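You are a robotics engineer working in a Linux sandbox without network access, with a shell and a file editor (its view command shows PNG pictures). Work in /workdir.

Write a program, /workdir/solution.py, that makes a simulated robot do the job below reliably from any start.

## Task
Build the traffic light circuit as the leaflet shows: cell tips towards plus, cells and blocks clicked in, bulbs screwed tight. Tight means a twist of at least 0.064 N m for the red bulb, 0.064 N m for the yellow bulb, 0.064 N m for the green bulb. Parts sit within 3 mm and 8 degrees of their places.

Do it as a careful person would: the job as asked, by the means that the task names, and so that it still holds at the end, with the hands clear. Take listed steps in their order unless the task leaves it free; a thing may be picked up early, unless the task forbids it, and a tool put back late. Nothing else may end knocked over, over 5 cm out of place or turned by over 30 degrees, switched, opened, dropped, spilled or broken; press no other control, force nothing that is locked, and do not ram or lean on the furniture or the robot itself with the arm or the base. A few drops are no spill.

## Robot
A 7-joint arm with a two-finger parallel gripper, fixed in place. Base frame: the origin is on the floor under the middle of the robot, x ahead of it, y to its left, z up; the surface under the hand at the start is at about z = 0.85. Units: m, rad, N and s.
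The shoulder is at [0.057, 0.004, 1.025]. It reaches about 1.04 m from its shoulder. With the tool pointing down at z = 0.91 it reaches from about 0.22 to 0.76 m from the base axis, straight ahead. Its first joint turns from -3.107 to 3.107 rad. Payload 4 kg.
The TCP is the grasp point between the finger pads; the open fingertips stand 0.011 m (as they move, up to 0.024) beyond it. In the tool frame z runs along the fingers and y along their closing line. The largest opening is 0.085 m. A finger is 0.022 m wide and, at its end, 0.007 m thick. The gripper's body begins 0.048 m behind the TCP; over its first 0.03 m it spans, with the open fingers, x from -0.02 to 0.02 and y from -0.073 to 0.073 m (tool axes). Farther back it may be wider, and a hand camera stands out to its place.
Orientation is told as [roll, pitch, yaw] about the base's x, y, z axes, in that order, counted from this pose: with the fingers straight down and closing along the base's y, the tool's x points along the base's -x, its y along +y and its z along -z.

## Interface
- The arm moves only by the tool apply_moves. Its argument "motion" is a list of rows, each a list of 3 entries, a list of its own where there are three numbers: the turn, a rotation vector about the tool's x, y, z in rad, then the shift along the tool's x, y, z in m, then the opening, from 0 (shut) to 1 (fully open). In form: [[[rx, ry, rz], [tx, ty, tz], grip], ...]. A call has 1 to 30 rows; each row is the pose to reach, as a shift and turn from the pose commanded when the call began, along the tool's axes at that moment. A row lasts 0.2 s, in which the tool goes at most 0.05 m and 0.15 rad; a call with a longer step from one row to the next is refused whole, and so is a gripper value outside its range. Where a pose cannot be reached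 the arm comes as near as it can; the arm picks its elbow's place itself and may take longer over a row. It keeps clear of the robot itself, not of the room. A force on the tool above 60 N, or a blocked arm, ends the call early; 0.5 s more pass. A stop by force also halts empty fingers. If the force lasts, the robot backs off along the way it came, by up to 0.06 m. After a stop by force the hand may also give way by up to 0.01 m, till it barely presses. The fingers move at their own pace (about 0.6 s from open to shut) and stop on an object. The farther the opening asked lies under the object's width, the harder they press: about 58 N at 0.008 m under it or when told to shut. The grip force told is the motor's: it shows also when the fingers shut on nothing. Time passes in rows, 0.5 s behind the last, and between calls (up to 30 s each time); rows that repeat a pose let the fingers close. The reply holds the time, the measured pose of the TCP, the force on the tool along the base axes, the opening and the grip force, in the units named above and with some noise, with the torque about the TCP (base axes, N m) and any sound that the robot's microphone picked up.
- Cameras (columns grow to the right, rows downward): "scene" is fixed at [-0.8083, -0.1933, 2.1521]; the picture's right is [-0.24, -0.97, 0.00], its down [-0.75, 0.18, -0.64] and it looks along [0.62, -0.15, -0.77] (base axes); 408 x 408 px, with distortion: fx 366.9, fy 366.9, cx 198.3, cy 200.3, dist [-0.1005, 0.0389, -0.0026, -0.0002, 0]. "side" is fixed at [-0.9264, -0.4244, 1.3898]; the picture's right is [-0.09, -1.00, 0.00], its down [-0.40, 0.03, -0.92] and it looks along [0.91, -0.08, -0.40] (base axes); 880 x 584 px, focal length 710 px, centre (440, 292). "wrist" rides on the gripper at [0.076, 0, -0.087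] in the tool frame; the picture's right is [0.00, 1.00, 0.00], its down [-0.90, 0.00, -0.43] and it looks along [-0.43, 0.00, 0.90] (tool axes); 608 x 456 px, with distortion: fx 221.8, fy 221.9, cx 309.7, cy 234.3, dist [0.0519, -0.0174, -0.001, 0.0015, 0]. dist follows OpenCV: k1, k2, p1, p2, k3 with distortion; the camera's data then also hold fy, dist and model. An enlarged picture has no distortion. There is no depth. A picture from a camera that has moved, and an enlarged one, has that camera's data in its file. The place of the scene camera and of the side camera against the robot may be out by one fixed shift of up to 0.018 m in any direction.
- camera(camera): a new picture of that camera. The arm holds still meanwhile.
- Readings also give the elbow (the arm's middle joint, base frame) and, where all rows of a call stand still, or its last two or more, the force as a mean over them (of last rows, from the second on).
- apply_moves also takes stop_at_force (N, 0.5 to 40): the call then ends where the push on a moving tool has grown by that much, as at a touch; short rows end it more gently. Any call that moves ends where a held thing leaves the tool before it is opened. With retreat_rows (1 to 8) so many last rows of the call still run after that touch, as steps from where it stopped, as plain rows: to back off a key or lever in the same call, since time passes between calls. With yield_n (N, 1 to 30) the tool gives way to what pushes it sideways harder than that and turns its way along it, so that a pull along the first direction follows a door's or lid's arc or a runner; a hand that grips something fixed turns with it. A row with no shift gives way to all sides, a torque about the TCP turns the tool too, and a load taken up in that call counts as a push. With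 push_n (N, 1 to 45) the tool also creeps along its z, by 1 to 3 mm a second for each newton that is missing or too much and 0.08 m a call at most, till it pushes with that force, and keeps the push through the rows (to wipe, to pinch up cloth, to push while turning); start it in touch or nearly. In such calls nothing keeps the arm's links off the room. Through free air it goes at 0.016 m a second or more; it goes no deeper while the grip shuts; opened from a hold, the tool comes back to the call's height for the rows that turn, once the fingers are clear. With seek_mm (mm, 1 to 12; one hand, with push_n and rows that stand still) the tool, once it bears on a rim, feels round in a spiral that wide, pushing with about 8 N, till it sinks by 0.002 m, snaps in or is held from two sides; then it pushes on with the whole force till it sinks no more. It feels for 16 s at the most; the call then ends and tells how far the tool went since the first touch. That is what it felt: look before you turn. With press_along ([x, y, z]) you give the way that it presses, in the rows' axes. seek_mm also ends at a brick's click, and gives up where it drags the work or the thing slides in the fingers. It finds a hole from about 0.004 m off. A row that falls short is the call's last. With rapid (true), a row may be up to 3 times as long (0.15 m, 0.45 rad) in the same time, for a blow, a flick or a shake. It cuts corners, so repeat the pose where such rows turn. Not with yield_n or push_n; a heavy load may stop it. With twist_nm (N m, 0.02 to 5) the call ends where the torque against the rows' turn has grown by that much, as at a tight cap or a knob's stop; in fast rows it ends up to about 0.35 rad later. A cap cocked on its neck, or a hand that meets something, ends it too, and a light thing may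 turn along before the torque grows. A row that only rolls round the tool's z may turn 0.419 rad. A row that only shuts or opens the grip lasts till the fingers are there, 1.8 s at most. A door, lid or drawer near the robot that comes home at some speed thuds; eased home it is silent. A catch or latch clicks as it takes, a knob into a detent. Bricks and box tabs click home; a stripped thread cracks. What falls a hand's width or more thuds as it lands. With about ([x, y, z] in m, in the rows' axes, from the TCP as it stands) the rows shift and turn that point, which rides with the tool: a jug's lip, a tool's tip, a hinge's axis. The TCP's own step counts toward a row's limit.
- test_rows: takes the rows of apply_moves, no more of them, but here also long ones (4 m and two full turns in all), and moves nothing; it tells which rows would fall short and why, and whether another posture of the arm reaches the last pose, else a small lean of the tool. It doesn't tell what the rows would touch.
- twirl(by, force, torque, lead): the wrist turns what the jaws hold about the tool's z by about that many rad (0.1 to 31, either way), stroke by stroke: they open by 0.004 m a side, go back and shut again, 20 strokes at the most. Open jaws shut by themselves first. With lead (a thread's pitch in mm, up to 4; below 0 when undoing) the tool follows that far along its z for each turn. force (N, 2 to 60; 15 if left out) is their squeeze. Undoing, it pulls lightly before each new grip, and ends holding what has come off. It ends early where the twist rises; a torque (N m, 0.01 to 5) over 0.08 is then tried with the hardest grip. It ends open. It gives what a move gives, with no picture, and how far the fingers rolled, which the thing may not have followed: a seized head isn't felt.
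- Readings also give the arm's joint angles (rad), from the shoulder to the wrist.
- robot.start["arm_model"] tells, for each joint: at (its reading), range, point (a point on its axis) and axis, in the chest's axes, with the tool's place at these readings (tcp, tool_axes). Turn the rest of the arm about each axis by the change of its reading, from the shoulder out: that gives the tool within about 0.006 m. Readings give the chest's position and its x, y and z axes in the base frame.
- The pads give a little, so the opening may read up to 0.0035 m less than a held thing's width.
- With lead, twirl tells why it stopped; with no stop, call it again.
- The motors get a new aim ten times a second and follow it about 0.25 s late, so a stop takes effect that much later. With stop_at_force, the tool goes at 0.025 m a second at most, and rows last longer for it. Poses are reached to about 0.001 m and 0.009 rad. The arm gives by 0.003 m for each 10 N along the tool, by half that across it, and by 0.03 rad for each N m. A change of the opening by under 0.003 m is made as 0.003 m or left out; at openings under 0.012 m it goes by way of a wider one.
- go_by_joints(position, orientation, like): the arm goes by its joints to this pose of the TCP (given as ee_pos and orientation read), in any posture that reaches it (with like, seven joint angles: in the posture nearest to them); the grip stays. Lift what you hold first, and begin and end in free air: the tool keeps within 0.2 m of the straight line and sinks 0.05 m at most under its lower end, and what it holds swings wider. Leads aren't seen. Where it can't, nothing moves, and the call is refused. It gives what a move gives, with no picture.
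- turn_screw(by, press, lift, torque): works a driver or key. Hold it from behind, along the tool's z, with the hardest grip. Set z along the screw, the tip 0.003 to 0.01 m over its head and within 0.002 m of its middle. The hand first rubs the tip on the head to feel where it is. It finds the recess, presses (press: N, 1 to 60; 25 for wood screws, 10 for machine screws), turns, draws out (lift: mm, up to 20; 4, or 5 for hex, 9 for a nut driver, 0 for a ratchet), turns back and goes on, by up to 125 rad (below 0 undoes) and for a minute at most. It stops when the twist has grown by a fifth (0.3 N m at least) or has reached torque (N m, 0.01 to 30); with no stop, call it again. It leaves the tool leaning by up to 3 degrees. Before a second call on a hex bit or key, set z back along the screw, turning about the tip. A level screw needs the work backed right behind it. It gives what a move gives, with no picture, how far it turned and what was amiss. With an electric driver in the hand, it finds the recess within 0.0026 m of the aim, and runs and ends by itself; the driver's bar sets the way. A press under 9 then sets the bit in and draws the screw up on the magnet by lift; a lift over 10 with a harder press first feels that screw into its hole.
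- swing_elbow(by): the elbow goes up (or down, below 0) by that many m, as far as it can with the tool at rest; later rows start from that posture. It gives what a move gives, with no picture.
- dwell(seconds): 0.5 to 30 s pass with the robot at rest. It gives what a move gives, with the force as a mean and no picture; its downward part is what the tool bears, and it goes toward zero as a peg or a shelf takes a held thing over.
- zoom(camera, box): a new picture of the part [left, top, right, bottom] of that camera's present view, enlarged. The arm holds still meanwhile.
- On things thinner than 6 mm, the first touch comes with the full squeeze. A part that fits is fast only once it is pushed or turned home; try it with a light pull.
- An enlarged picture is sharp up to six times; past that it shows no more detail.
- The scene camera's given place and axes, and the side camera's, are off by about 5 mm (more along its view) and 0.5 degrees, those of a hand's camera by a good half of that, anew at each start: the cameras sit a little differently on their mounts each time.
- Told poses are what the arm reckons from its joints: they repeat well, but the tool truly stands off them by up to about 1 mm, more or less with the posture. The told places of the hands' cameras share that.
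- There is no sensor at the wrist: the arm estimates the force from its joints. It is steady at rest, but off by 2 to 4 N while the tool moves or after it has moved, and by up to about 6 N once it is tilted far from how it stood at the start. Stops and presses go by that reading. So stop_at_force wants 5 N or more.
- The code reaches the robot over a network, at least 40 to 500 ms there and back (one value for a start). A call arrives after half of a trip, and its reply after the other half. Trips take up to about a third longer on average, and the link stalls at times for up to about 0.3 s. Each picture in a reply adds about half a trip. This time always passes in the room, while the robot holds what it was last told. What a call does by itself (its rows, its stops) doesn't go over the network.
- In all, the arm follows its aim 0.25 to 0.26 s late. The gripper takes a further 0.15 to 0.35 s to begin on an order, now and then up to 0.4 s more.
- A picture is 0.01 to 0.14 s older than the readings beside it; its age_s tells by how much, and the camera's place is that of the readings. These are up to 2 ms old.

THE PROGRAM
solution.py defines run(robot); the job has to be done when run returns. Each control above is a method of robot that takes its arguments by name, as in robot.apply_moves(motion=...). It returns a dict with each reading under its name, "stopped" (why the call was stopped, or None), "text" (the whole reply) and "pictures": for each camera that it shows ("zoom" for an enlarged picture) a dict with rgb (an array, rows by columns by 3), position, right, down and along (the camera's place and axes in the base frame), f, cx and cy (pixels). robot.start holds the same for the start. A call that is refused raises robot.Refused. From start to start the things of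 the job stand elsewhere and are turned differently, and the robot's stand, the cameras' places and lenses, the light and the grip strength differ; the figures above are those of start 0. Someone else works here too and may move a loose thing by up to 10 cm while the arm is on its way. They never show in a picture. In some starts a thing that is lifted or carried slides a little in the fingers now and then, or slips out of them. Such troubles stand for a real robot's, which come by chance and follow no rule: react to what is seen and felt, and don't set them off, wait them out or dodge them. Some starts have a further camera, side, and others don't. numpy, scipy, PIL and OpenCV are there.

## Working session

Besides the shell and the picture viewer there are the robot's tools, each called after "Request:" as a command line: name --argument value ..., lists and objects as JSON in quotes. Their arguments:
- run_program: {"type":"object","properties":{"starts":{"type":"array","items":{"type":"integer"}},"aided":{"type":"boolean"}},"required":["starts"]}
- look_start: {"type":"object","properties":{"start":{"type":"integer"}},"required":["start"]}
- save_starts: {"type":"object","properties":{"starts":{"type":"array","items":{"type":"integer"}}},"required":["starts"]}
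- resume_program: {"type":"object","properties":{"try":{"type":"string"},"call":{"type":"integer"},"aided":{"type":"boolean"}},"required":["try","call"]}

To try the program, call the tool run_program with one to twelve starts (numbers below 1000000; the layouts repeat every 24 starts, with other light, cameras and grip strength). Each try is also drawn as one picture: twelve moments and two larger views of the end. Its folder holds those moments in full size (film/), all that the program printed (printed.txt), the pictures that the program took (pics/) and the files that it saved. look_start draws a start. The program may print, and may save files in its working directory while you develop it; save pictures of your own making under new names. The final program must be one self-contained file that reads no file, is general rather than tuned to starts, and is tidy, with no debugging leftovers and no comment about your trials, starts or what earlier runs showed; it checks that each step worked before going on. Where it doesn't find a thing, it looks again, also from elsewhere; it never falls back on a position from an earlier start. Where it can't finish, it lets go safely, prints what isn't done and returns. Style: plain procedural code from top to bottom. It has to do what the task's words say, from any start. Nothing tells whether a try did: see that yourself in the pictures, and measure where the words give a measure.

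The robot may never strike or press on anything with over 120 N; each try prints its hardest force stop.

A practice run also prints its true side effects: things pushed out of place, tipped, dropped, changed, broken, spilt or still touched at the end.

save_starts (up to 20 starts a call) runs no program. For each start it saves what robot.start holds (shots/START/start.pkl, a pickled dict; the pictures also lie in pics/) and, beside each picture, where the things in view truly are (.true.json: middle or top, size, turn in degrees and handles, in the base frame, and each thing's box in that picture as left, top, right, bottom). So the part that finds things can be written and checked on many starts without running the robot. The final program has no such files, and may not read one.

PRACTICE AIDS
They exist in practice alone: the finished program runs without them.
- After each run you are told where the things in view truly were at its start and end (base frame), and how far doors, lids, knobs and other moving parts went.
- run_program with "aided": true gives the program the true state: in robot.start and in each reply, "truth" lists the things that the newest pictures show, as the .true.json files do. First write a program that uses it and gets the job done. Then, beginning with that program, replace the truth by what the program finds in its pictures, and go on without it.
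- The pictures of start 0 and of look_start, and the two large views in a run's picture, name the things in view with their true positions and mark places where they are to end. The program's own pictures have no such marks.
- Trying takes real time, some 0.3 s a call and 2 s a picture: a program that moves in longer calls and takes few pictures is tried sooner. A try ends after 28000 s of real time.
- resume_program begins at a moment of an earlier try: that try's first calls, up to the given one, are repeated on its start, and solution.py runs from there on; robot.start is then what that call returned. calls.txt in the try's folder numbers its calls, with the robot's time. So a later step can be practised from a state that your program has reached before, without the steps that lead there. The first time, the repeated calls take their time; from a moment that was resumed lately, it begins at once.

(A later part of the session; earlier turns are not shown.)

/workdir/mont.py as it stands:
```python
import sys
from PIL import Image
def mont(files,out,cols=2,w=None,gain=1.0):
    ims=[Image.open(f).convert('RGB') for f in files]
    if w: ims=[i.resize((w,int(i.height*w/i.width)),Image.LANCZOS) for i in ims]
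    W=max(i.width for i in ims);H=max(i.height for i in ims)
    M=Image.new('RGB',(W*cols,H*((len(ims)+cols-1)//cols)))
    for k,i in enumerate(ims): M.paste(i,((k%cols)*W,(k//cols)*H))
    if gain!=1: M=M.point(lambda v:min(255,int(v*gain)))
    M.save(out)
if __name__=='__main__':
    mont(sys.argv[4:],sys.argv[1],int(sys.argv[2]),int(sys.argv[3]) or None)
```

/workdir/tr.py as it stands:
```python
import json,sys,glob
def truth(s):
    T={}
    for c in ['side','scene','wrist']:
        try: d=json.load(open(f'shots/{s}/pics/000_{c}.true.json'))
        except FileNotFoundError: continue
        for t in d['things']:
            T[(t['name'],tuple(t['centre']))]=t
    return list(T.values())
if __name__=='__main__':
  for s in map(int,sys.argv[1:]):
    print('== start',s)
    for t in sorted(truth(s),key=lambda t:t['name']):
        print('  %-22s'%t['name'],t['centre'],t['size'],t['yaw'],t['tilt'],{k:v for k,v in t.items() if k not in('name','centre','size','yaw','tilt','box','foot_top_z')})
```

```bash
cd /workdir; d=$(ls -d runs/* | tail -1); cat $d/printed.txt | cut -c1-1500; ls $d/pics
```

```text
/workdir/runs/004_start0 ['.link', 'solution.py', 'printed.txt', 'pics'] True 2
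[{'name': 'circuit board', 'centre': [0.306, -0.324, 0.871], 'size': [0.24, 0.2, 0.043], 'yaw': -139.0, 'tilt': 0, 'foot_top_z': [0.85, 0.893]}, {'name': 'round cell', 'centre': [0.084, -0.362, 0.881], 'size': [0.05, 0.026, 0.026], 'yaw': 77.0, 'tilt': 0, 'foot_top_z': [0.868, 0.893]}, {'name': 'round cell', 'centre': [0.019, -0.475, 0.881], 'size': [0.05, 0.026, 0.026], 'yaw': 138.0, 'tilt': 0, 'foot_top_z': [0.868, 0.893]}, {'name': 'fuse block', 'centre': [-0.005, -0.517, 0.875], 'size': [0.024, 0.04, 0.038], 'yaw': -138.0, 'tilt': 0, 'foot_top_z': [0.856, 0.894]}, {'name': 'red bulb holder', 'centre': [0.548, -0.138, 0.879], 'size': [0.024, 0.04, 0.046], 'yaw': -135.0, 'tilt': 0, 'foot_top_z': [0.856, 0.902]}, {'name': 'yellow bulb holder', 'centre': [0.725, -0.072, 0.871], 'size': [0.024, 0.04, 0.046], 'yaw': 161.0, 'tilt': 126, 'foot_top_z': [0.842, 0.901]}, {'name': 'green bulb holder', 'centre': [0.605, -0.081, 0.879], 'size': [0.024, 0.04, 0.046], 'yaw': -135.0, 'tilt': 0, 'foot_top_z': [0.856, 0.902]}, {'name': 'red bulb', 'centre': [0.132, -0.548, 0.877], 'size': [0.027, 0.027, 0.045], 'yaw': -138.0, 'tilt': 0, 'foot_top_z': [0.855, 0.9]}, {'name': 'yellow bulb', 'centre': [0.191, -0.494, 0.877], 'size': [0.027, 0.027, 0.045], 'yaw': -138.0, 'tilt': 0, 'foot_top_z': [0.855, 0.9]}, {'name': 'green bulb', 'centre': [0.073, -0.602, 0.877], 'size': [0.027, 0.027, 0.045], 'yaw': -138.0, 'tilt': 0, 'foot_top_z': [0.855, 0.9]}, {'name': 'red button block', 'centre': [0.41
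apply 1.4068148136138916 clock: 2.6
ee_pos: [0.4566, -0.0554, 1.0499]
orientation: [-0.003, -0.006, -1.0]
wrist_force: [1.8, 0.2, -1.6]
wrist_torque: [-0.13, -0.08, 0.0]
finger_gap: 0.0852
grip_force: 0.1
joint angles: [-2.459, -0.88, -1.264, 1.56, -0.855, 1.808, -3.061]
elbow: [0.308, 0.2142, 1.2888]
joints allow a turn about the tool's z of: [0.175, -6.283]
chest position: [0.0002, -0.0002, 1.0248]
chest axes: [[1.0, 0.0, 0.0], [0.0, 1.0, 0.0], [0.0, 0.0, 1.0]] [] ['stopped', 'text', 'clock', 'ee_pos', 'orientation', 'wrist_force', 'wrist_torque', 'finger_gap', 'grip_force', 'joint angles', 'elbow', "joints allow a turn about the tool's z of", 'chest position', 'chest axes', 'truth', 'pictures']
gbj 9.032299041748047 clock: 19.6
ee_pos: [0.4502, -0.15, 1.0005]
orientation: [0.204, 0.299, -0.7]
wrist_force: [0.5, -1.3, 0.4]
wrist_torque: [0.15, 0.01, 0.1]
finger_gap: 0.0852
grip_force: 0.1
joint angles: [-1.094, 0.677, -0.984, 1.415, 0.225, 1.48, 2.552]
elbow: [0.1721, -0.2342, 1.3561]
chest position: [0.0002, -0.0002, 1.0248]
chest axes: [[1.0, 0.0, 0.0], [0.0, 1.0, 0.0], [0.0, 0.0, 1.0]] []
cam 0.803593635559082 taken ['wrist'] ['stopped', 'text', 'taken', 'truth', 'pictures']
[ 0.2326  0.0433 -0.9716] [ 0.23001202  0.0400404  -0.96973772]
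zoom 0.49759840965270996 6.10 times; it has an f, cx and cy of its own ['zoom'] ['stopped', 'text', '6.10 times; it has an f, cx and cy of its own', 'truth', 'pictures'] {'position': array([ 0.4017, -0.132 ,  1.1042]), 'right': array([0.6776, 0.7095, 0.1937]), 'down': array([ 0.6977, -0.7035,  0.1358]), 'along': array([ 0.2326,  0.0432, -0.9717]), 'f': 1352.8, 'cx': 362.9, 'cy': 510.3, 'age_s': 0.021}
test 0.27188920974731445 {'stopped': None, 'text': 'would fall short: row 1, 2 (row 1: joint 6 at its end (1 is at the shoulder); short by 0.372 m and 0.0 rad; another posture of the arm reaches the last pose)', 'would fall short': 'row 1, 2 (row 1: joint 6 at its end (1 is at the shoulder); short by 0.372 m and 0.0 rad; another posture of the arm reaches the last pose)', 'truth': [{'name': 'circuit board', 'centre': [0.306, -0.324, 0.871], 'size': [0.24, 0.2, 0.043], 'yaw': -139.0, 'tilt': 0, 'foot_top_z': [0.85, 0.893]}, {'name': 'round cell', 'centre': [0.084, -0.362, 0.881], 'size': [0.05, 0.026, 0.026], 'yaw': 77.0, 'tilt': 0, 'foot_top_z': [0.868, 0.893]}, {'name': 'round cell', 'centre': [0.019, -0.475, 0.881], 'size': [0.05, 0.026, 0.026], 'yaw': 138.0, 'tilt': 0, 'foot_top_z': [0.868, 0.893]}, {'name': 'fuse block', 'centre': [-0.005, -0.517, 0.875], 'size': [0.024, 0.04, 0.038], 'yaw': -138.0, 'tilt': 0, 'foot_top_z': [0.856, 0.894]}, {'name': 'red bulb holder', 'centre': [0.548, -0.138, 0.879], 'size': [0.024, 0.04, 0.046], 'yaw': -135.0, 'tilt': 0, 'foot_top_z': [0.856, 0.902]}, {'name': 'yellow bulb holder', 'centre': [0.725, -0.072, 0.871], 'size': [0.024, 0.04, 0.046], 'yaw': 161.0, 'tilt': 126, 'foot_top_z': [0.842, 0.901]}, {'name': 'green bulb holder', 'centre': [0.605, -0.081, 0.879], 'size': [0.024, 0.04, 0.046], 'yaw': -135.0, 'tilt': 0, 'foot_top_z': [0.856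, 0.902]}, {'name': 'red bulb', 'centre': [0.132, -0.548, 0.877], 'size': [0.027, 0.027, 0.045], 'y
dwell 5.2929394245147705 clock: 30.9
ee_pos: [0.4502, -0.1501, 1.0005]
orientation: [0.202, 0.299, -0.7]
wrist_force: [0.7, -1.1, 0.5]
mean force: [0.52, -1.22, 0.38]
wrist_torque: [0.13, 0.05, 0.11]
finger_gap: 0.0852
grip_force: 0.1
joint angles: [-1.094, 0.675, -0.984, 1.415, 0.225, 1.48, 2.552]
elbow: [0.1721, -0.2342, 1.3561]
chest position: [0.0002, -0.0002, 1.0248]
chest axes: [[1.0, 0.0, 0.0], [0.0, 1.0, 0.0], [0.0, 0.0, 1.0]]
apply 1.6458642482757568 clock: 33.4
ee_pos: [0.4501, -0.1501, 1.0005]
orientation: [0.202, 0.299, -0.7]
wrist_force: [0.5, -1.4, 0.2]
mean force: [0.6, -1.2, 0.35]
wrist_torque: [0.18, 0.03, 0.11]
finger_gap: 0.0
grip_force: 47.0
joint angles: [-1.094, 0.675, -0.984, 1.415, 0.225, 1.48, 2.552]
elbow: [0.1721, -0.2342, 1.3561]
joints allow a turn about the tool's z of: [6.283, -1.222]
chest position: [0.0002, -0.0002, 1.0248]
chest axes: [[1.0, 0.0, 0.0], [0.0, 1.0, 0.0], [0.0, 0.0, 1.0]] []
000_scene.json
000_scene.png
000_side.json
000_side.png
000_wrist.json
000_wrist.png
004_wrist.json
004_wrist.png
005_zoom.json
005_zoom.png
```

```bash
cd /workdir
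cat > lib.py <<'E'
import numpy as np, time, pickle, cv2
from scipy.spatial.transform import Rotation as Rot
R0=np.diag([-1.,1,-1])
def rot(o): return Rot.from_euler('xyz',o).as_matrix()@R0
def ori(R): return Rot.from_matrix(R@R0.T).as_euler('xyz').tolist()
def rv(v): return Rot.from_rotvec(v).as_matrix()
def Rz(a): return rv([0,0,a])
def Ry(a): return rv([0,a,0])
def Rx(a): return rv([a,0,0])
def logR(R): return Rot.from_matrix(R).as_rotvec()
def down(yaw,tilt=0): return Rz(yaw)@Ry(-tilt)@R0   # tilt>0: fingers point forward (away from camera side)
class Arm:
    def __init__(s,start):
        m=start['arm_model']; s.at=np.array(m['at']); s.rng=np.array(m['range'])
        C=np.array(start['chest axes']).T; c=np.array(start['chest position'])
        s.pt=np.array(m['point'])@C.T+c; s.ax=np.array(m['axis'])@C.T
        s.ax/=np.linalg.norm(s.ax,axis=1)[:,None]
        s.p=C@np.array(m['tcp'])+c; s.R=rot(start['orientation'])
    def fk(s,q):
        R=np.eye(3);t=np.zeros(3);P=[];A=[]
        Rs=Rot.from_rotvec(s.ax*(q-s.at)[:,None]).as_matrix()
        for i in range(7):
            P.append(R@s.pt[i]+t);A.append(R@s.ax[i])
            t=t+R@(s.pt[i]-Rs[i]@s.pt[i]);R=R@Rs[i]
        p=R@s.p+t;P=np.array(P);A=np.array(A)
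        return p,R@s.R,np.vstack([np.cross(A,p-P).T,A.T]),P
    def ik(s,p,R,q,n=60):
        q=np.array(q,float)
        for k in range(n):
            a,B,J,P=s.fk(q); e=np.r_[p-a,logR(R@B.T)]
            Ji=J.T@np.linalg.inv(J@J.T+1e-4*np.eye(6))
            g=np.zeros(7);g[2]=-q[2]*0.3
            d=Ji@e+(np.eye(7)-Ji@J)@g
            d*=min(1,0.3/np.abs(d).max()); q=np.clip(q+d,s.rng[:,0],s.rng[:,1])
        return q,np.linalg.norm(e[:3]),np.linalg.norm(e[3:])
E
python3 - <<'E'
from lib import *
np.set_printoptions(precision=3,suppress=True,linewidth=150)
for s in (0,3,7,8):
    d=pickle.load(open(f'shots/{s}/start.pkl','rb'))
    A=Arm(d); print(s,d['joint angles'],d['orientation'],d['elbow'])
    p,R,J,P=A.fk(np.array([0,0.5,0,1.5,0,1.14,0])); print(p,ori(R));print(P.T)
    w=d['pictures']['wrist'];Rt=rot(d['orientation'])
    print('cam',Rt.T@(w['position']-d['ee_pos']),Rt.T@w['along'],Rt.T@w['right'],w['f'],w['cx'],w['cy'],w.get('dist'),w['rgb'].shape)
for s in range(24):
    d=pickle.load(open(f'shots/{s}/start.pkl','rb'));w=d['pictures']['wrist'];Rt=rot(d['orientation'])
    print(s,np.array(d['joint angles']),Rt.T@(w['position']-d['ee_pos']),Rt.T@w['along'],w['f'],w['rgb'].shape,d['finger_gap'])
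E
```

```text
0 [-2.436, -0.548, -1.618, 1.422, -0.55, 1.67, -2.391] [-0.002, 0.0, 0.001] [0.2229, 0.155, 1.3808]
[0.548 0.001 0.954] [-2.845458344857832e-05, 0.0019993756473291047, -3.1415115381163847]
[[ 0.06   0.06   0.161  0.262  0.452  0.548  0.548]
 [-0.    -0.006 -0.012 -0.006  0.001  0.001  0.001]
 [ 0.896  1.025  1.209  1.394  1.307  1.263  1.096]]
cam [ 0.077  0.    -0.087] [-0.431  0.     0.903] [-0.002  1.    -0.001] 221.8 309.7 234.3 [ 0.052 -0.017 -0.001  0.002  0.   ] (456, 608, 3)
3 [-0.609, 0.398, -1.164, 1.351, 0.363, 1.62, 2.639] [0.002, -0.002, 0.0] [0.1839, -0.0979, 1.4149]
[0.548 0.002 0.954] [0.001068269366997443, 0.0013593288015421034, 3.14145561123871]
[[ 0.06   0.06   0.161  0.262  0.451  0.548  0.548]
 [ 0.    -0.005 -0.012 -0.005  0.001  0.001  0.002]
 [ 0.896  1.025  1.21   1.394  1.307  1.263  1.096]]
cam [ 0.077 -0.001 -0.087] [-0.43   0.     0.903] [0.001 1.    0.   ] 221.8 309.7 234.3 [ 0.052 -0.017 -0.001  0.002  0.   ] (456, 608, 3)
7 [-1.611, 0.148, 0.038, 1.513, -0.005, 1.48, -1.492] [0.0, 0.0, 0.0] [0.0521, -0.062, 1.4409]
[0.548 0.001 0.954] [0.00023431909774851434, 0.001862241795161479, 3.1406748888335936]
[[ 0.06   0.06   0.161  0.262  0.451  0.548  0.548]
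 [-0.    -0.005 -0.012 -0.005  0.001  0.001  0.001]
 [ 0.896  1.025  1.209  1.394  1.307  1.263  1.096]]
cam [ 0.076  0.    -0.087] [-0.43   0.001  0.903] [0.002 1.    0.   ] 221.8 309.7 234.3 [ 0.052 -0.017 -0.001  0.002  0.   ] (456, 608, 3)
8 [-1.326, 0.155, 0.466, 1.349, -0.072, 1.649, -1.361] [-0.004, 0.0, 0.0] [0.0708, -0.068, 1.4399]
[0.548 0.001 0.954] [-0.0011501340630974966, 0.002565711728383935, -3.141287701693769]
[[ 0.06   0.06   0.161  0.262  0.451  0.548  0.548]
 [ 0.    -0.005 -0.012 -0.005  0.001  0.001  0.001]
 [ 0.896  1.025  1.209  1.394  1.307  1.263  1.096]]
cam [ 0.076  0.    -0.087] [-0.432  0.002  0.902] [-0.001  1.    -0.003] 221.8 309.7 234.3 [ 0.052 -0.017 -0.001  0.002  0.   ] (456, 608, 3)
0 [-2.436 -0.548 -1.618  1.422 -0.55   1.67  -2.391] [ 0.077  0.    -0.087] [-0.431  0.     0.903] 221.8 (456, 608, 3) 0.0852
1 [ 0.054  0.016  0.237  1.354 -0.003  1.773 -2.96 ] [ 0.078 -0.    -0.087] [-0.432  0.     0.902] 221.8 (456, 608, 3) 0.0852
2 [-0.058  0.227  0.527  1.381 -0.113  1.564 -2.566] [ 0.076  0.001 -0.087] [-0.431  0.001  0.902] 221.8 (456, 608, 3) 0.0853
3 [-0.609  0.398 -1.164  1.351  0.363  1.62   2.639] [ 0.077 -0.001 -0.087] [-0.43   0.     0.903] 221.8 (456, 608, 3) 0.0852
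4 [-0.728  0.267  0.363  1.391 -0.094  1.501 -2.056] [ 0.077 -0.001 -0.087] [-0.432  0.001  0.902] 221.8 (456, 608, 3) 0.0852
5 [ 0.065  0.243  0.478  1.431 -0.11   1.494 -2.73 ] [ 0.077  0.    -0.087] [-0.43  -0.001  0.903] 221.8 (456, 608, 3) 0.0852
6 [ 1.927 -0.461  1.255  1.621  0.438  1.663  2.478] [ 0.076 -0.    -0.087] [-0.43  -0.002  0.903] 221.8 (456, 608, 3) 0.0853
7 [-1.611  0.148  0.038  1.513 -0.005  1.48  -1.492] [ 0.076  0.    -0.087] [-0.43   0.001  0.903] 221.8 (456, 608, 3) 0.0853
8 [-1.326  0.155  0.466  1.349 -0.072  1.649 -1.361] [ 0.076  0.    -0.087] [-0.432  0.002  0.902] 221.8 (456, 608, 3) 0.0851
9 [-0.597  0.382 -1.091  1.435  0.337  1.525  2.662] [ 0.076 -0.001 -0.087] [-0.431  0.     0.902] 221.8 (456, 608, 3) 0.0853
10 [ 0.007  0.012  0.307  1.395 -0.003  1.735 -2.843] [ 0.076  0.001 -0.087] [-0.431 -0.003  0.902] 221.8 (456, 608, 3) 0.0853
11 [ 0.005  0.227  0.56   1.412 -0.12   1.536 -2.595] [ 0.076 -0.001 -0.087] [-0.428 -0.001  0.904] 221.8 (456, 608, 3) 0.0853
12 [-1.436  0.12   0.     1.548  0.     1.473 -1.705] [ 0.077  0.    -0.087] [-0.431 -0.001  0.902] 221.8 (456, 608, 3) 0.0851
13 [ 0.084  0.222  0.546  1.403 -0.113  1.548 -2.688] [ 0.077 -0.001 -0.087] [-0.43   0.002  0.903] 221.8 (456, 608, 3) 0.0852
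14 [ 0.023  0.234  0.613  1.445 -0.134  1.504 -2.555] [ 0.077 -0.001 -0.087] [-0.432  0.     0.902] 221.8 (456, 608, 3) 0.0851
15 [ 0.534  0.159  0.852  1.447 -0.119  1.59  -2.833] [ 0.076  0.    -0.087] [-0.432 -0.001  0.902] 221.8 (456, 608, 3) 0.0851
16 [-0.969  0.288  0.283  1.37  -0.08   1.494 -1.89 ] [ 0.076 -0.001 -0.087] [-0.43  -0.     0.903] 221.8 (456, 608, 3) 0.0852
17 [-0.195  0.038  0.517  1.319 -0.019  1.787 -2.435] [ 0.076 -0.001 -0.087] [-0.429  0.001  0.903] 221.8 (456, 608, 3) 0.0851
18 [ 1.895 -0.534  1.175  1.518  0.51   1.813  2.501] [ 0.077 -0.    -0.087] [-0.431  0.001  0.902] 221.8 (456, 608, 3) 0.0851
19 [-0.424  0.045  0.421  1.351 -0.021  1.747 -2.302] [ 0.078 -0.    -0.086] [-0.43  -0.001  0.903] 221.8 (456, 608, 3) 0.0853
20 [ 0.     0.023  0.557  1.361 -0.014  1.761 -2.588] [ 0.077  0.001 -0.087] [-0.429 -0.002  0.903] 221.8 (456, 608, 3) 0.0851
21 [ 0.077  0.456 -0.592  1.072  0.25   1.681  2.548] [ 0.077  0.    -0.087] [-0.432  0.002  0.902] 221.8 (456, 608, 3) 0.0851
22 [ 0.283  0.026 -0.209  1.484  0.005  1.632  2.649] [ 0.075 -0.    -0.087] [-0.429  0.001  0.903] 221.8 (456, 608, 3) 0.0851
23 [-0.942  0.101  0.438  1.367 -0.042  1.681 -1.766] [ 0.077  0.001 -0.087] [-0.431  0.001  0.902] 221.8 (456, 608, 3) 0.0853
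```

```bash
cd /workdir
cat >> lib.py <<'E'
CAMP=np.array([0.0765,0,-0.087]); CAMR=np.array([[0,1,0],[-0.9025,0,-0.4307],[-0.4307,0,0.9025]]).T
def wrap(a): return (a+np.pi)%(2*np.pi)-np.pi
class Bot:
    def __init__(s,robot):
        s.r=robot; s.last=robot.start; s.arm=Arm(robot.start) if 'arm_model' in robot.start else Arm(pickle.load(open('/workdir/shots/0/start.pkl','rb'))); s.grip=s.last['finger_gap']/0.085 if s.last['finger_gap']<0.084 else 1.0; s.n=0
    def pose(s): return np.array(s.last['ee_pos']),rot(s.last['orientation'])
    def q(s): return np.array(s.last['joint angles'])
    def posture(s,p,R):
        az=np.arctan2(p[1],p[0]-0.06); best=None
        for j7 in (-2.5,0,2.5):
            q,e,f=s.arm.ik(p,R,[az,.5,0,1.5,0,1.14,j7])
            c=e*100+f*10+abs(q[2])+abs(q[4])*0.3
            if best is None or c<best[0]: best=(c,q)
        return best[1]
    def jmove(s,p,R):
        s.last=s.r.go_by_joints(position=list(map(float,p)),orientation=ori(R),like=s.posture(p,R).tolist()); return s.last
    def move(s,p,R=None,grip=None,step=0.045,astep=0.14,hold=0,**kw):
        p0,Ra=s.pose(); R=Ra if R is None else R
        if grip is not None: s.grip=grip
        d=Ra.T@(np.array(p)-p0); w=logR(Ra.T@R)
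        n=max(1,int(np.ceil(max(np.linalg.norm(d)/step,np.linalg.norm(w)/astep))))
        if n+hold>30:
            s.move(p0+(np.array(p)-p0)/2,Ra@rv(w/2),step=step,astep=astep); return s.move(p,R,step=step,astep=astep,hold=hold,**kw)
        rows=[[(w*k/n).tolist(),(d*k/n).tolist(),float(s.grip)] for k in list(range(1,n+1))+[n]*hold]
        s.last=s.r.apply_moves(motion=rows,**kw); return s.last
    def go(s,p,R):
        q=s.posture(p,R)
        if np.abs(q-s.q()).max()>1.6: s.jmove(p,R)
        else: s.move(p,R)
    def setgrip(s,g):
        s.grip=g; s.last=s.r.apply_moves(motion=[[[0,0,0],[0,0,0],float(g)]]); return s.last
    def pix(s,X):
        p,R=s.pose(); c=CAMR.T@(R.T@(np.array(X)-p)-CAMP)
        u,_=cv2.projectPoints(c[None],np.zeros(3),np.zeros(3),np.array([[221.8,0,309.7],[0,221.9,234.3],[0,0,1]]),np.array([0.0519,-0.0174,-0.001,0.0015,0]))
        return u.ravel(),c[2]
    def zoom(s,X,half,tag=None):
        u,z=s.pix(X); h=max(38,half/z*221.8); w=h*4/3
        l=np.clip(u[0]-w,0,608-2*w);t=np.clip(u[1]-h,0,456-2*h)
        r=s.r.zoom(camera='wrist',box=[float(l),float(t),float(l+2*w),float(t+2*h)])
        pic=r['pictures']['zoom']; pic['tool']=s.pose(); pic['truth']=r.get('truth'); pic['gap']=s.last['finger_gap']
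        if tag: pickle.dump(pic,open(f'{tag}.pkl','wb')); cv2.imwrite(f'{tag}.png',pic['rgb'][...,::-1])
        return pic
    def view(s,X,yaw,tilt,dist,off=0.0):
        R=down(yaw,tilt); dirc=R@CAMR@np.array([0,-np.sin(off),np.cos(off)])
        return np.array(X)-dirc*dist-R@CAMP,R
E
cat > solution.py <<'E'
import sys; sys.path.insert(0,'/workdir')
from lib import *
def run(robot):
    B=Bot(robot); T=robot.start['truth']
    def get(n,k=0): t=[t for t in T if t['name']==n][k]; return np.array(t['centre']),np.radians(t['yaw'])
    def look(tag,X,yaw,tilt,dist,half,off=0):
        p,R=B.view(X,yaw,tilt,dist,off); B.go(p,R); B.zoom(X,half,tag); print(tag,B.last['clock'],B.last['stopped'],np.round(B.pose()[0]-p,4),B.q())
    X,y=get('circuit board')
    B.jmove(X+[0,0,0.22],down(y))
    for k,a in enumerate((0,np.pi/2,np.pi,-np.pi/2)):
        look(f'board{k}',X,y+a+(0.5 if k==1 else 0),0,0.3,0.14,0.44)
    C=X+Rz(y)@[0,0.066,0.01]
    look('cradle_top',C,y,0,0.19,0.06,0.44)
    look('cradle_a',C,y,0.4,0.2,0.05)
    look('cradle_b',C,y-np.pi/2,0.5,0.22,0.055)
    look('cradle_c',C,y+np.pi,0.4,0.2,0.05)
    S=X+Rz(y)@[-0.03,-0.02,0.0]
    look('socket',S,y+np.pi,0,0.17,0.03,0.44)
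    for n,k in (('red bulb holder',0),('red button block',0),('green button block',0),('yellow button block',0),('yellow bulb holder',0),('fuse block',0),('round cell',0),('red bulb',0)):
        X,yy=get(n,k); az=np.arctan2(X[1],X[0]-.06); tag=n.replace(' ','_')
        look(tag+'0',X,az+np.pi,0,0.18,0.03,0.44)
        look(tag+'1',X,az+np.pi/2,0.45,0.2,0.03)
E
```

```text
(no output)
```

Request:
run_program --starts '[0]' --aided true

```text
start 0: the program ran to its end; ended at 115 s after 51 calls; force stops 0; side effects: none; picture: runs/005_start0/film.png
truly, at the start (base frame, m): circuit board middle [0.306, -0.324, 0.871], turned -139.0 degrees; round cell middle [0.084, -0.362, 0.881], turned 77.0 degrees; round cell middle [0.019, -0.475, 0.881], turned 138.0 degrees; fuse block middle [-0.005, -0.517, 0.875], turned -138.0 degrees; red bulb holder middle [0.548, -0.138, 0.879], turned -135.0 degrees; yellow bulb holder middle [0.725, -0.072, 0.871], turned 161.0 degrees; green bulb holder middle [0.605, -0.081, 0.879], turned -135.0 degrees; red bulb middle [0.132, -0.548, 0.877], turned -138.0 degrees; yellow bulb middle [0.191, -0.494, 0.877], turned -138.0 degrees; green bulb middle [0.073, -0.602, 0.877], turned -138.0 degrees; red button block middle [0.414, -0.117, 0.876], turned -135.0 degrees; yellow button block middle [0.451, -0.243, 0.865], turned -135.0 degrees; green button block middle [0.588, 0.062, 0.862], turned -158.0 degrees; plug block board middle [0.509, -0.099, 0.859], turned -135.0 degrees; parcel tape roll middle [0.735, -0.184, 0.874], turned 45.0 degrees; board marker middle [0.463, -0.364, 0.859], turned 49.0 degrees
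truly, at the end (base frame, m): circuit board middle [0.306, -0.324, 0.871], turned -139.0 degrees; round cell middle [0.084, -0.362, 0.881], turned 77.0 degrees; round cell middle [0.019, -0.475, 0.881], turned 138.0 degrees; fuse block middle [-0.005, -0.517, 0.875], turned -138.0 degrees; red bulb holder middle [0.548, -0.138, 0.879], turned -135.0 degrees; yellow bulb holder middle [0.725, -0.072, 0.871], turned 161.0 degrees; green bulb holder middle [0.605, -0.081, 0.879], turned -135.0 degrees; red bulb middle [0.132, -0.548, 0.877], turned -138.0 degrees; yellow bulb middle [0.191, -0.494, 0.877], turned -138.0 degrees; green bulb middle [0.073, -0.602, 0.877], turned -138.0 degrees; red button block middle [0.414, -0.117, 0.876], turned -135.0 degrees; yellow button block middle [0.451, -0.243, 0.865], turned -135.0 degrees; green button block middle [0.588, 0.062, 0.862], turned -158.0 degrees; bulb board middle [0.091, -0.503, 0.862], turned -138.0 degrees; flower vase middle [0.148, -0.771, 0.915], turned 45.0 degrees; clock box middle [0.276, -0.686, 0.89], turned -143.0 degrees
ne [0.0009 0.0007 0.0005] [-1.063  0.255  0.052  1.438 -0.012  1.449  1.834]
board1 28.3 None [0.0006 0.0003 0.0001] [-0.817  0.386  0.035  1.251 -0.016  1.508 -2.644]
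board2 31.6 None [-0.  0.  0.] [-0.846  0.234 -0.141  1.47   0.037  1.435 -1.724]
board3 37.9 None [0.0005 0.0001 0.0001] [-1.033  0.056 -0.105  1.679  0.01   1.407  0.07 ]
cradle_top 44.0 None [-0.0004 -0.0001 -0.0001] [-1.08   0.464 -0.016  1.456  0.01   1.223  1.778]
cradle_a 45.6 None [ 0.0009 -0.0007  0.0006] [-0.531  0.524  0.063  1.508  0.375  1.241  1.154]
cradle_b 49.1 None [-0.0013  0.0076 -0.0004] [-0.819  1.031  0.19   0.529 -0.066  2.058  0.234]
cradle_c 52.7 None [0.0003 0.001  0.    ] [-0.977  0.578  0.44   1.461 -0.59   1.401 -0.873]
socket 54.5 None [ 0.0002 -0.0006  0.0005] [-0.258  0.314  0.513  1.831 -0.169  1.033 -1.592]
red_bulb_holder0 58.6 None [-0.0011 -0.0001  0.0005] [-0.278  0.361  0.007  1.658 -0.009  1.126  0.014]
red_bulb_holder1 62.0 None [ 0.0004 -0.0007  0.    ] [-0.48   0.646  0.264  1.346 -0.576  1.407 -0.972]
red_button_block0 65.3 None [-0.0005  0.0014 -0.0005] [-2.900e-01  6.800e-02  2.800e-02  2.061e+00  2.000e-03  1.011e+00
 -3.000e-03]
red_button_block1 68.6 None [ 0.0005 -0.0003  0.0004] [-0.557  0.391  0.3    1.798 -0.52   1.262 -0.808]
green_button_block0 72.6 None [0.0005 0.0002 0.0003] [ 0.016  0.438 -0.14   1.606  0.063  1.101 -0.049]
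green_button_block1 76.0 None [-0.0008 -0.0005  0.0011] [-0.159  0.702  0.115  1.279 -0.504  1.365 -1.052]
yellow_button_block0 78.7 None [ 0.0002 -0.0008  0.    ] [-0.468  0.276  0.117  1.838 -0.035  1.028  0.044]
yellow_button_block1 82.1 None [ 0.0006 -0.0003 -0.0013] [-0.721  0.574  0.347  1.545 -0.602  1.332 -0.864]
yellow_bulb_holder0 86.1 None [-0.0005  0.0009  0.0009] [-0.113  0.742 -0.007  1.021  0.002  1.377  0.   ]
yellow_bulb_holder1 89.6 None [ 0.0003 -0.0004  0.0001] [-0.37   1.127  0.058  0.367 -0.496  1.761 -1.349]
fuse_block0 95.1 None [ 0.0019 -0.0021  0.0016] [-1.41   0.408  0.405  1.623 -0.169  1.145  0.162]
fuse_block1 98.5 None [-0.0004 -0.0001  0.0006] [-1.716  0.723  0.613  1.306 -0.771  1.529 -0.86 ]
round_cell0 102.8 None [-0.0011  0.0001 -0.0009] [-1.187  0.035  0.337  2.082 -0.012  1.026  0.026]
round_cell1 106.1 None [-0.0001 -0.0001 -0.0004] [-1.529  0.396  0.609  1.833 -0.602  1.326 -0.688]
red_bulb0 110.4 None [-0.0007  0.0015  0.0003] [-1.241  0.463  0.309  1.522 -0.15   1.178  0.138]
red_bulb1 114.5 None [ 0.0009 -0.0007 -0.0003] [-1.513  0.775  0.511  1.157 -0.735  1.55  -0.958]
```

```bash
cd /workdir; d=$(ls -d runs/* | tail -1); python3 mont.py pics/m.png 3 0 $d/board0.png $d/cradle_top.png $d/cradle_a.png $d/cradle_b.png $d/cradle_c.png $d/socket.png;  python3 mont.py pics/m2.png 4 456 $d/*_b*[01].png $d/round*.png
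```

```text
(no output)
```

View /workdir/pics/m.png

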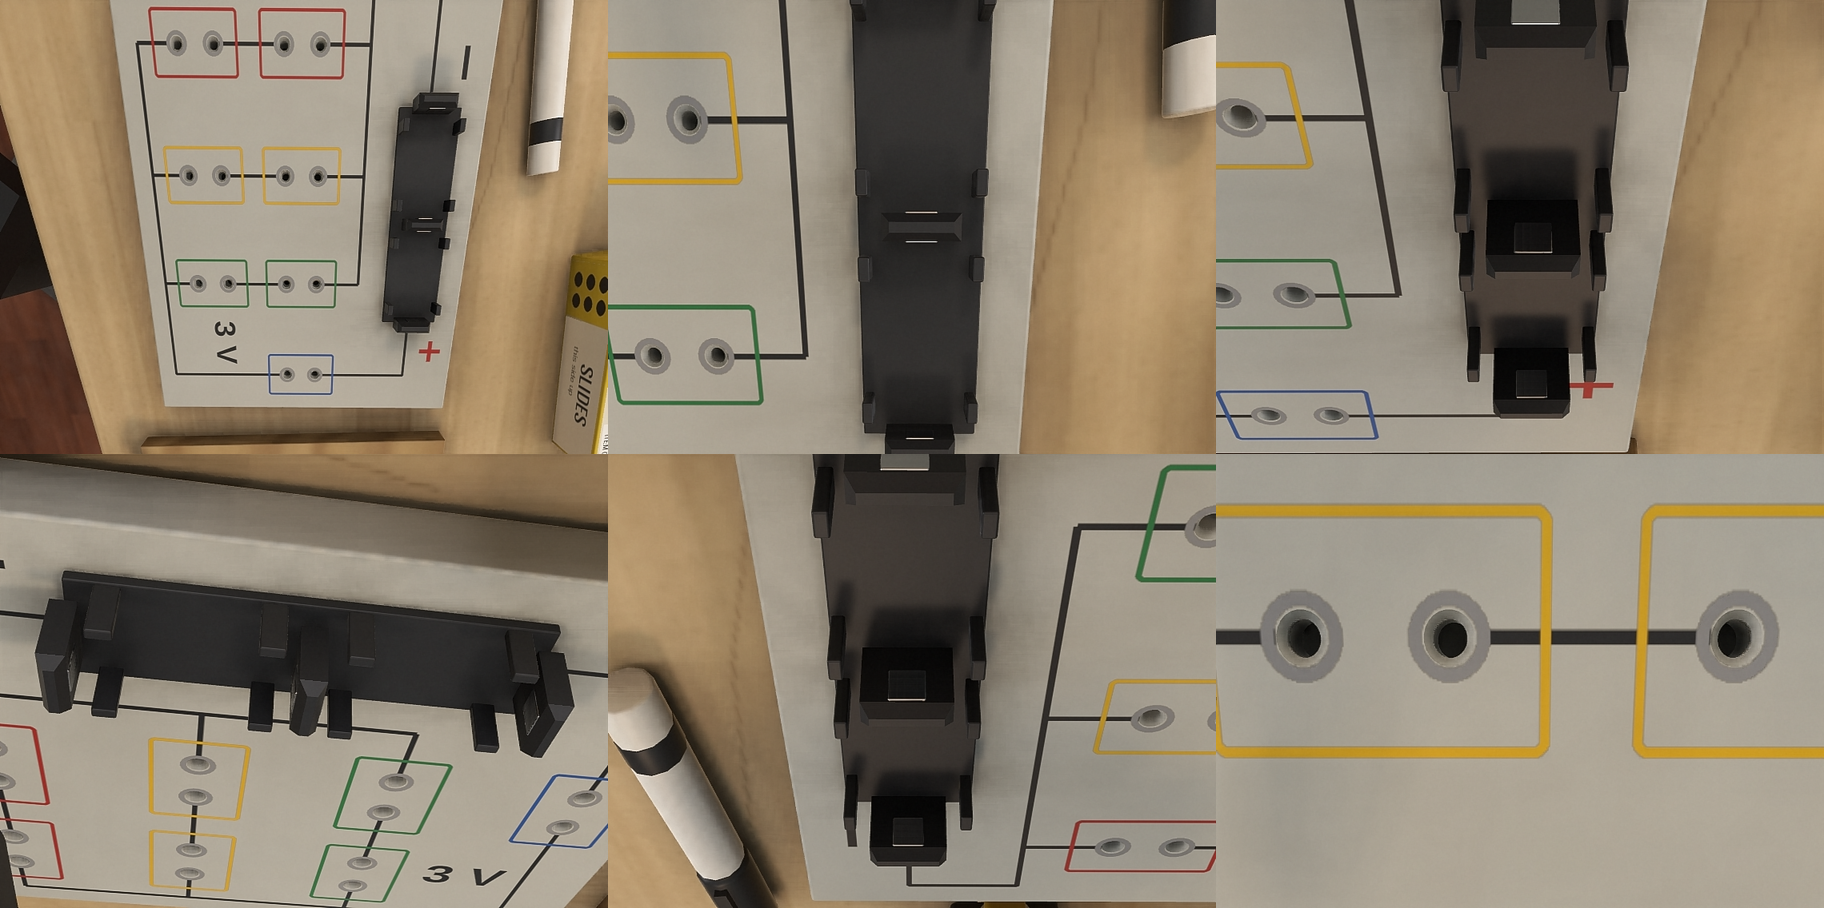

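View /workdir/pics/m2.png

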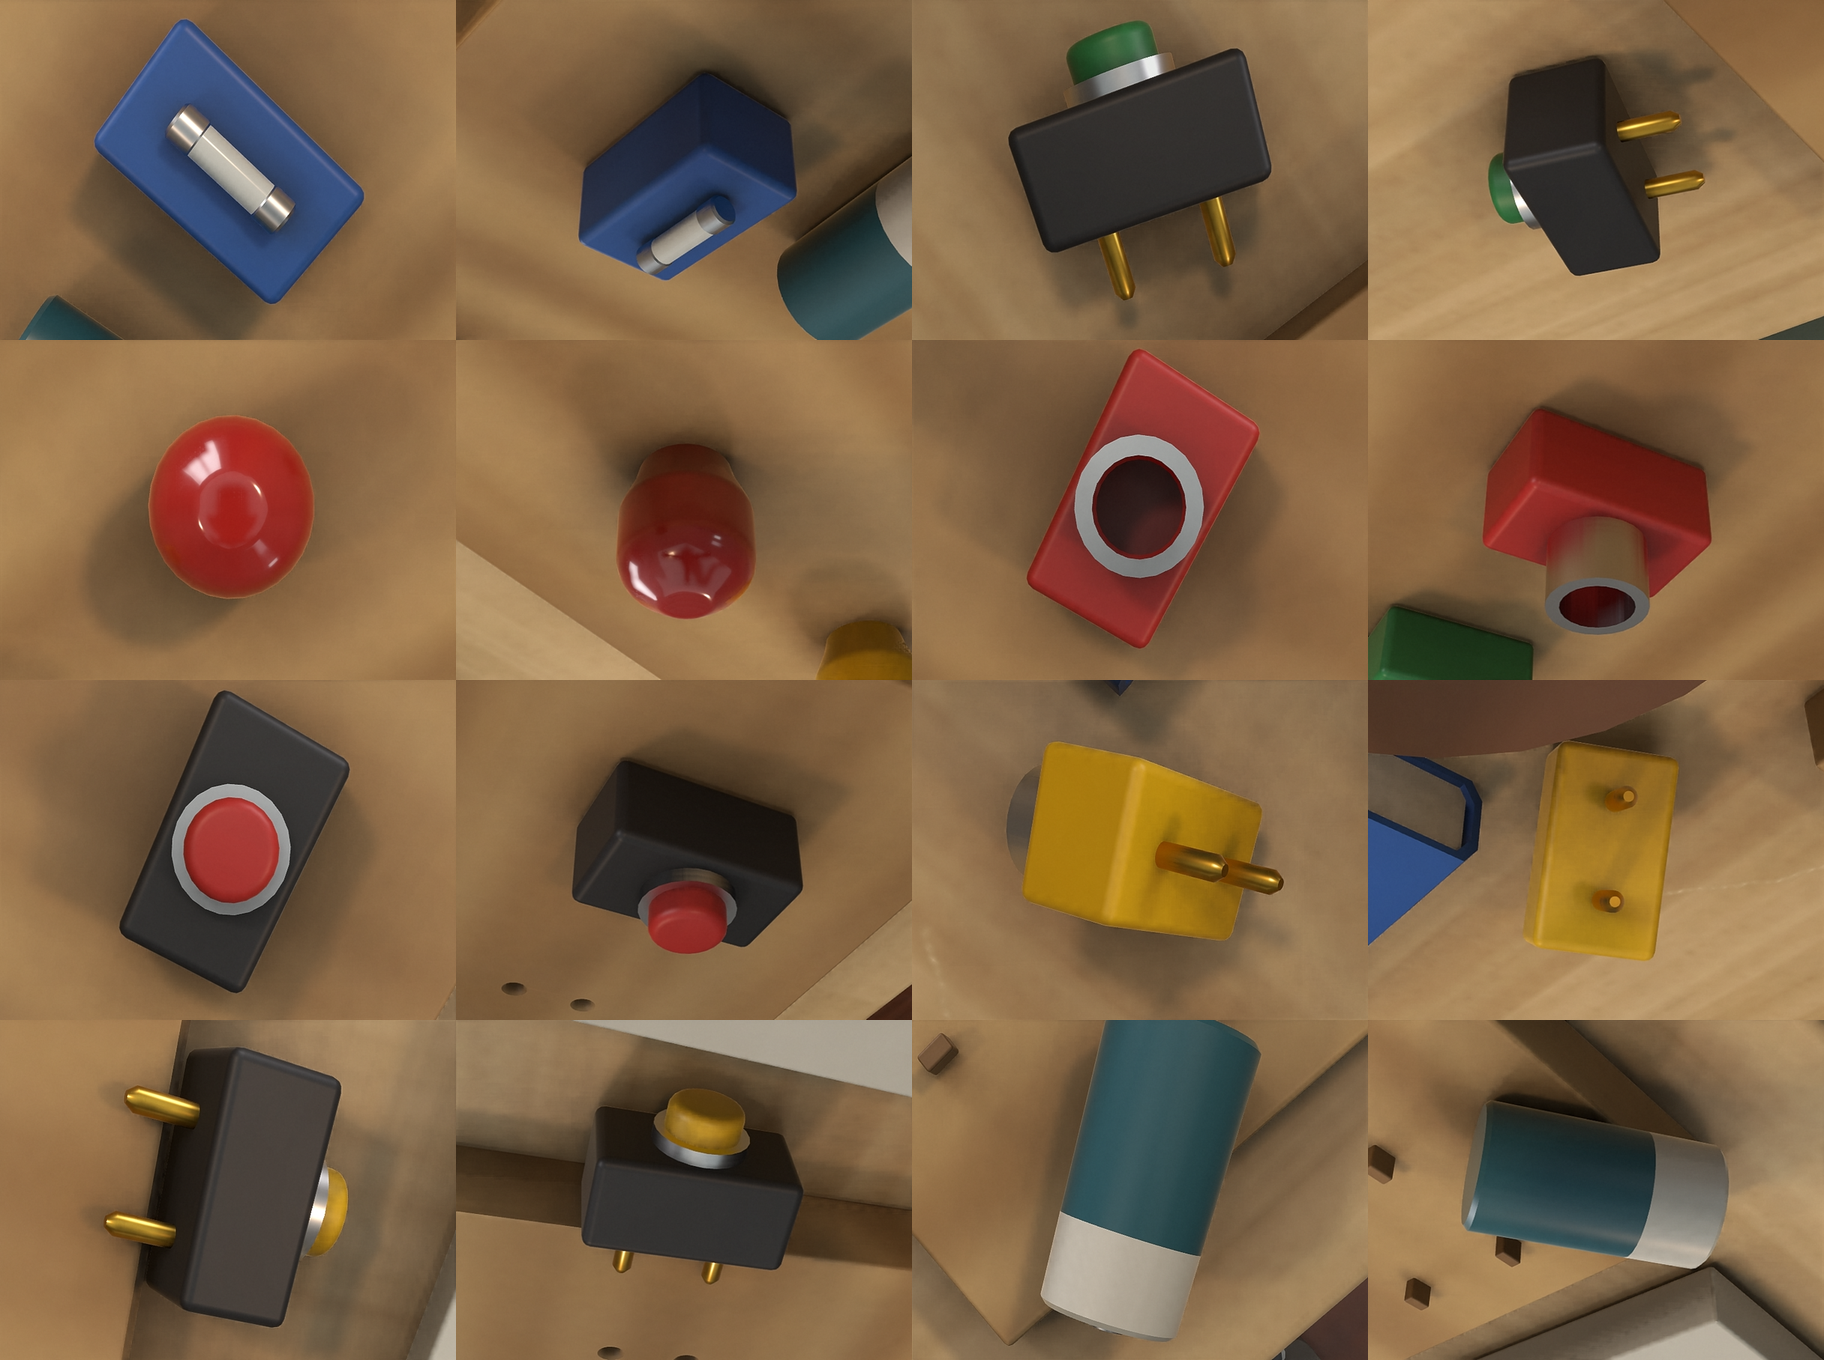

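```bash
cd /workdir
python3 - <<'E'
from lib import *
from tr import truth
def proj(pic,X):
    d=X-pic['position']; z=d@pic['along']
    return np.stack([pic['f']*(d@pic['right'])/z+pic['cx'],pic['f']*(d@pic['down'])/z+pic['cy']],-1)
c=np.array([0.306,-0.324,0.870]);R=Rz(np.radians(-139))
g=np.mgrid[110:-110:-0.25,-130:130:0.25]/1000
X=c+np.stack([g[1],g[0],0*g[0]],-1)@R.T
outs=[]
for k in range(4):
    pic=pickle.load(open(f'runs/005_start0/board{k}.pkl','rb'))
    u=proj(pic,X).astype(np.float32)
    outs.append(cv2.remap(pic['rgb'],u[...,0],u[...,1],cv2.INTER_CUBIC))
m=np.median(np.array(outs),0).astype(np.uint8)
m=np.mean(np.array(outs[:]),0).astype(np.uint8)
for x in range(-120,121,20):
    cv2.putText(m,str(x),(int((x+130)*4)-10,12),0,0.4,(0,0,255)); cv2.line(m,(int((x+130)*4),15),(int((x+130)*4),30),(0,0,255))
for y in range(-100,101,20):
    cv2.putText(m,str(y),(0,int((110-y)*4)),0,0.4,(0,0,255));cv2.line(m,(25,int((110-y)*4)),(40,int((110-y)*4)),(0,0,255))
cv2.imwrite('pics/m.png',m[...,::-1])
for s in range(24):
    T=truth(s); P=[(np.hypot(t['centre'][0]-.06,t['centre'][1]),t['name'],t['tilt']) for t in T if any(k in t['name'] for k in('holder','block','bulb','cell')) and 'board' not in t['name']]
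    print(s,[(round(float(a),3),b,c) for a,b,c in P if a>0.7 or a<0.3])
E
```

```text
0 []
1 [(0.736, 'yellow bulb', 96)]
2 []
3 []
4 []
5 [(0.807, 'round cell', 78)]
6 [(0.719, 'green bulb holder', 104)]
7 []
8 [(0.787, 'round cell', 0), (0.781, 'red bulb', 96)]
9 []
10 []
11 [(0.803, 'yellow bulb holder', 90), (0.73, 'green bulb holder', 0)]
12 []
13 [(0.722, 'yellow bulb holder', 90), (0.769, 'green bulb holder', 90)]
14 [(0.732, 'round cell', 33)]
15 [(0.733, 'green bulb', 96)]
16 [(0.824, 'round cell', 45), (0.773, 'red bulb holder', 105), (0.703, 'green bulb holder', 0)]
17 []
18 [(0.709, 'green bulb holder', 90)]
19 [(0.716, 'yellow button block', 90)]
20 []
21 [(0.721, 'green bulb', 96)]
22 []
23 [(0.271, 'round cell', 45)]
```

View /workdir/pics/m.png

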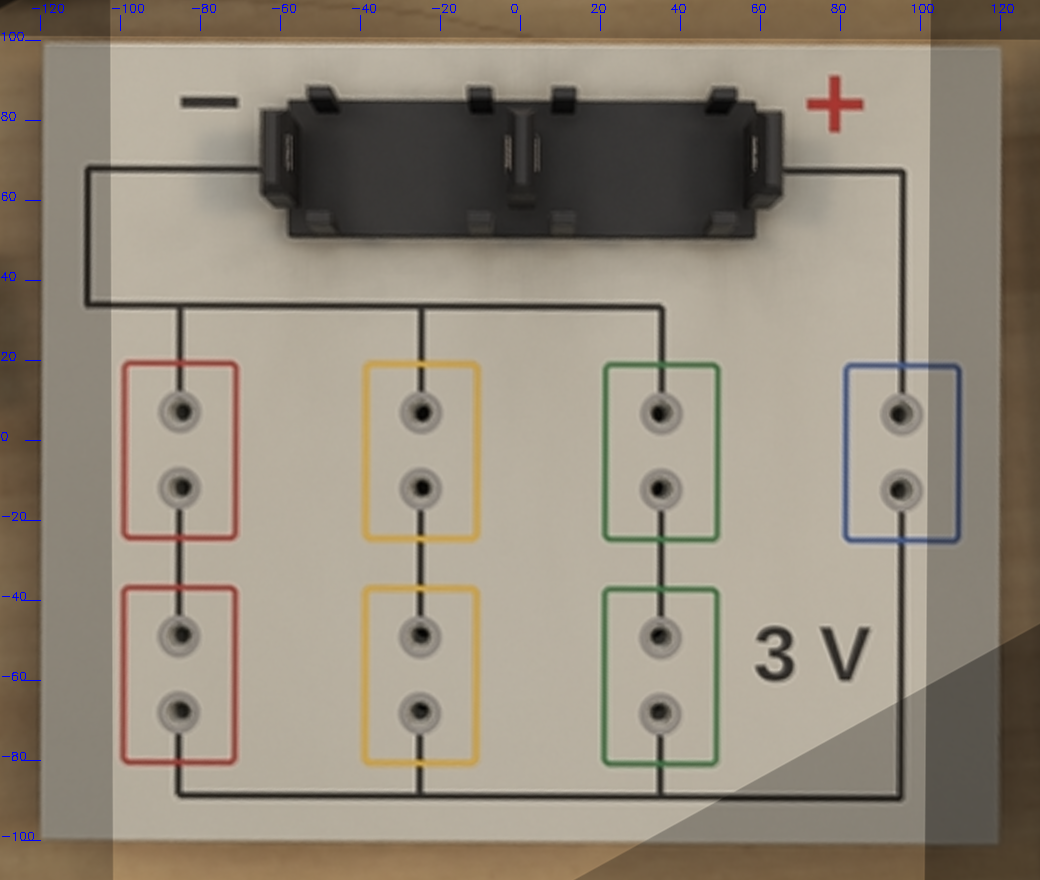

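```bash
cd /workdir
cat > solution.py <<'E'
import sys; sys.path.insert(0,'/workdir')
from lib import *
def run(robot):
    B=Bot(robot); S=robot.start['pictures']['side']
    print(S['position'],S['along'])
    p=np.array([0.5,-0.1,1.02]); d=p-S['position']; y=np.arctan2(d[1],d[0]); el=np.arctan2(-d[2],np.hypot(*d[:2]))
    def shot(tag,X,h):
        d=X-S['position'];z=d@S['along'];u=S['f']*(d@S['right'])/z+S['cx'];v=S['f']*(d@S['down'])/z+S['cy'];h=h*S['f']/z
        pic=robot.zoom(camera='side',box=[max(0,u-1.5*h),max(0,v-h),min(880,u+1.5*h),v+h])['pictures']['zoom'];pic['tool']=B.pose();pic['gap']=B.last['finger_gap']
        pickle.dump(pic,open(tag+'.pkl','wb'))
    for k,(a,tl) in enumerate(((np.pi/2,0),(0,0))):
        R=Rz(y)@Ry(el)@Rz(a)@R0
        t=time.time();c=B.last['clock'];B.jmove(p,R);print('gbj',time.time()-t,B.last['clock']-c,B.q())
        shot(f'g{k}_all',p-R[:,2]*0.13,0.19)
        for g in (1,0.6,0.28,0.0):
            B.setgrip(g); print(g,B.last['finger_gap']); shot(f'g{k}_{g}',p-R[:,2]*0.045,0.085)
            if k==1:
                pic=robot.camera(camera='wrist')['pictures']['wrist'];pic['tool']=B.pose();pic['gap']=B.last['finger_gap'];pickle.dump(pic,open(f'w_{g}.pkl','wb'))
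                B.zoom(p+R[:,2]*0.01,0.045,f'wz_{g}')
    for dp in ([0,0,0.05],[0,-0.15,0.05],[-0.2,-0.3,0.1]):
        t=time.time();c=B.last['clock'];q=B.q();B.jmove(p+dp,R);print('gbj',time.time()-t,B.last['clock']-c,np.abs(B.q()-q).max(),B.pose()[0]-p-dp)
E
```

```text
(no output)
```

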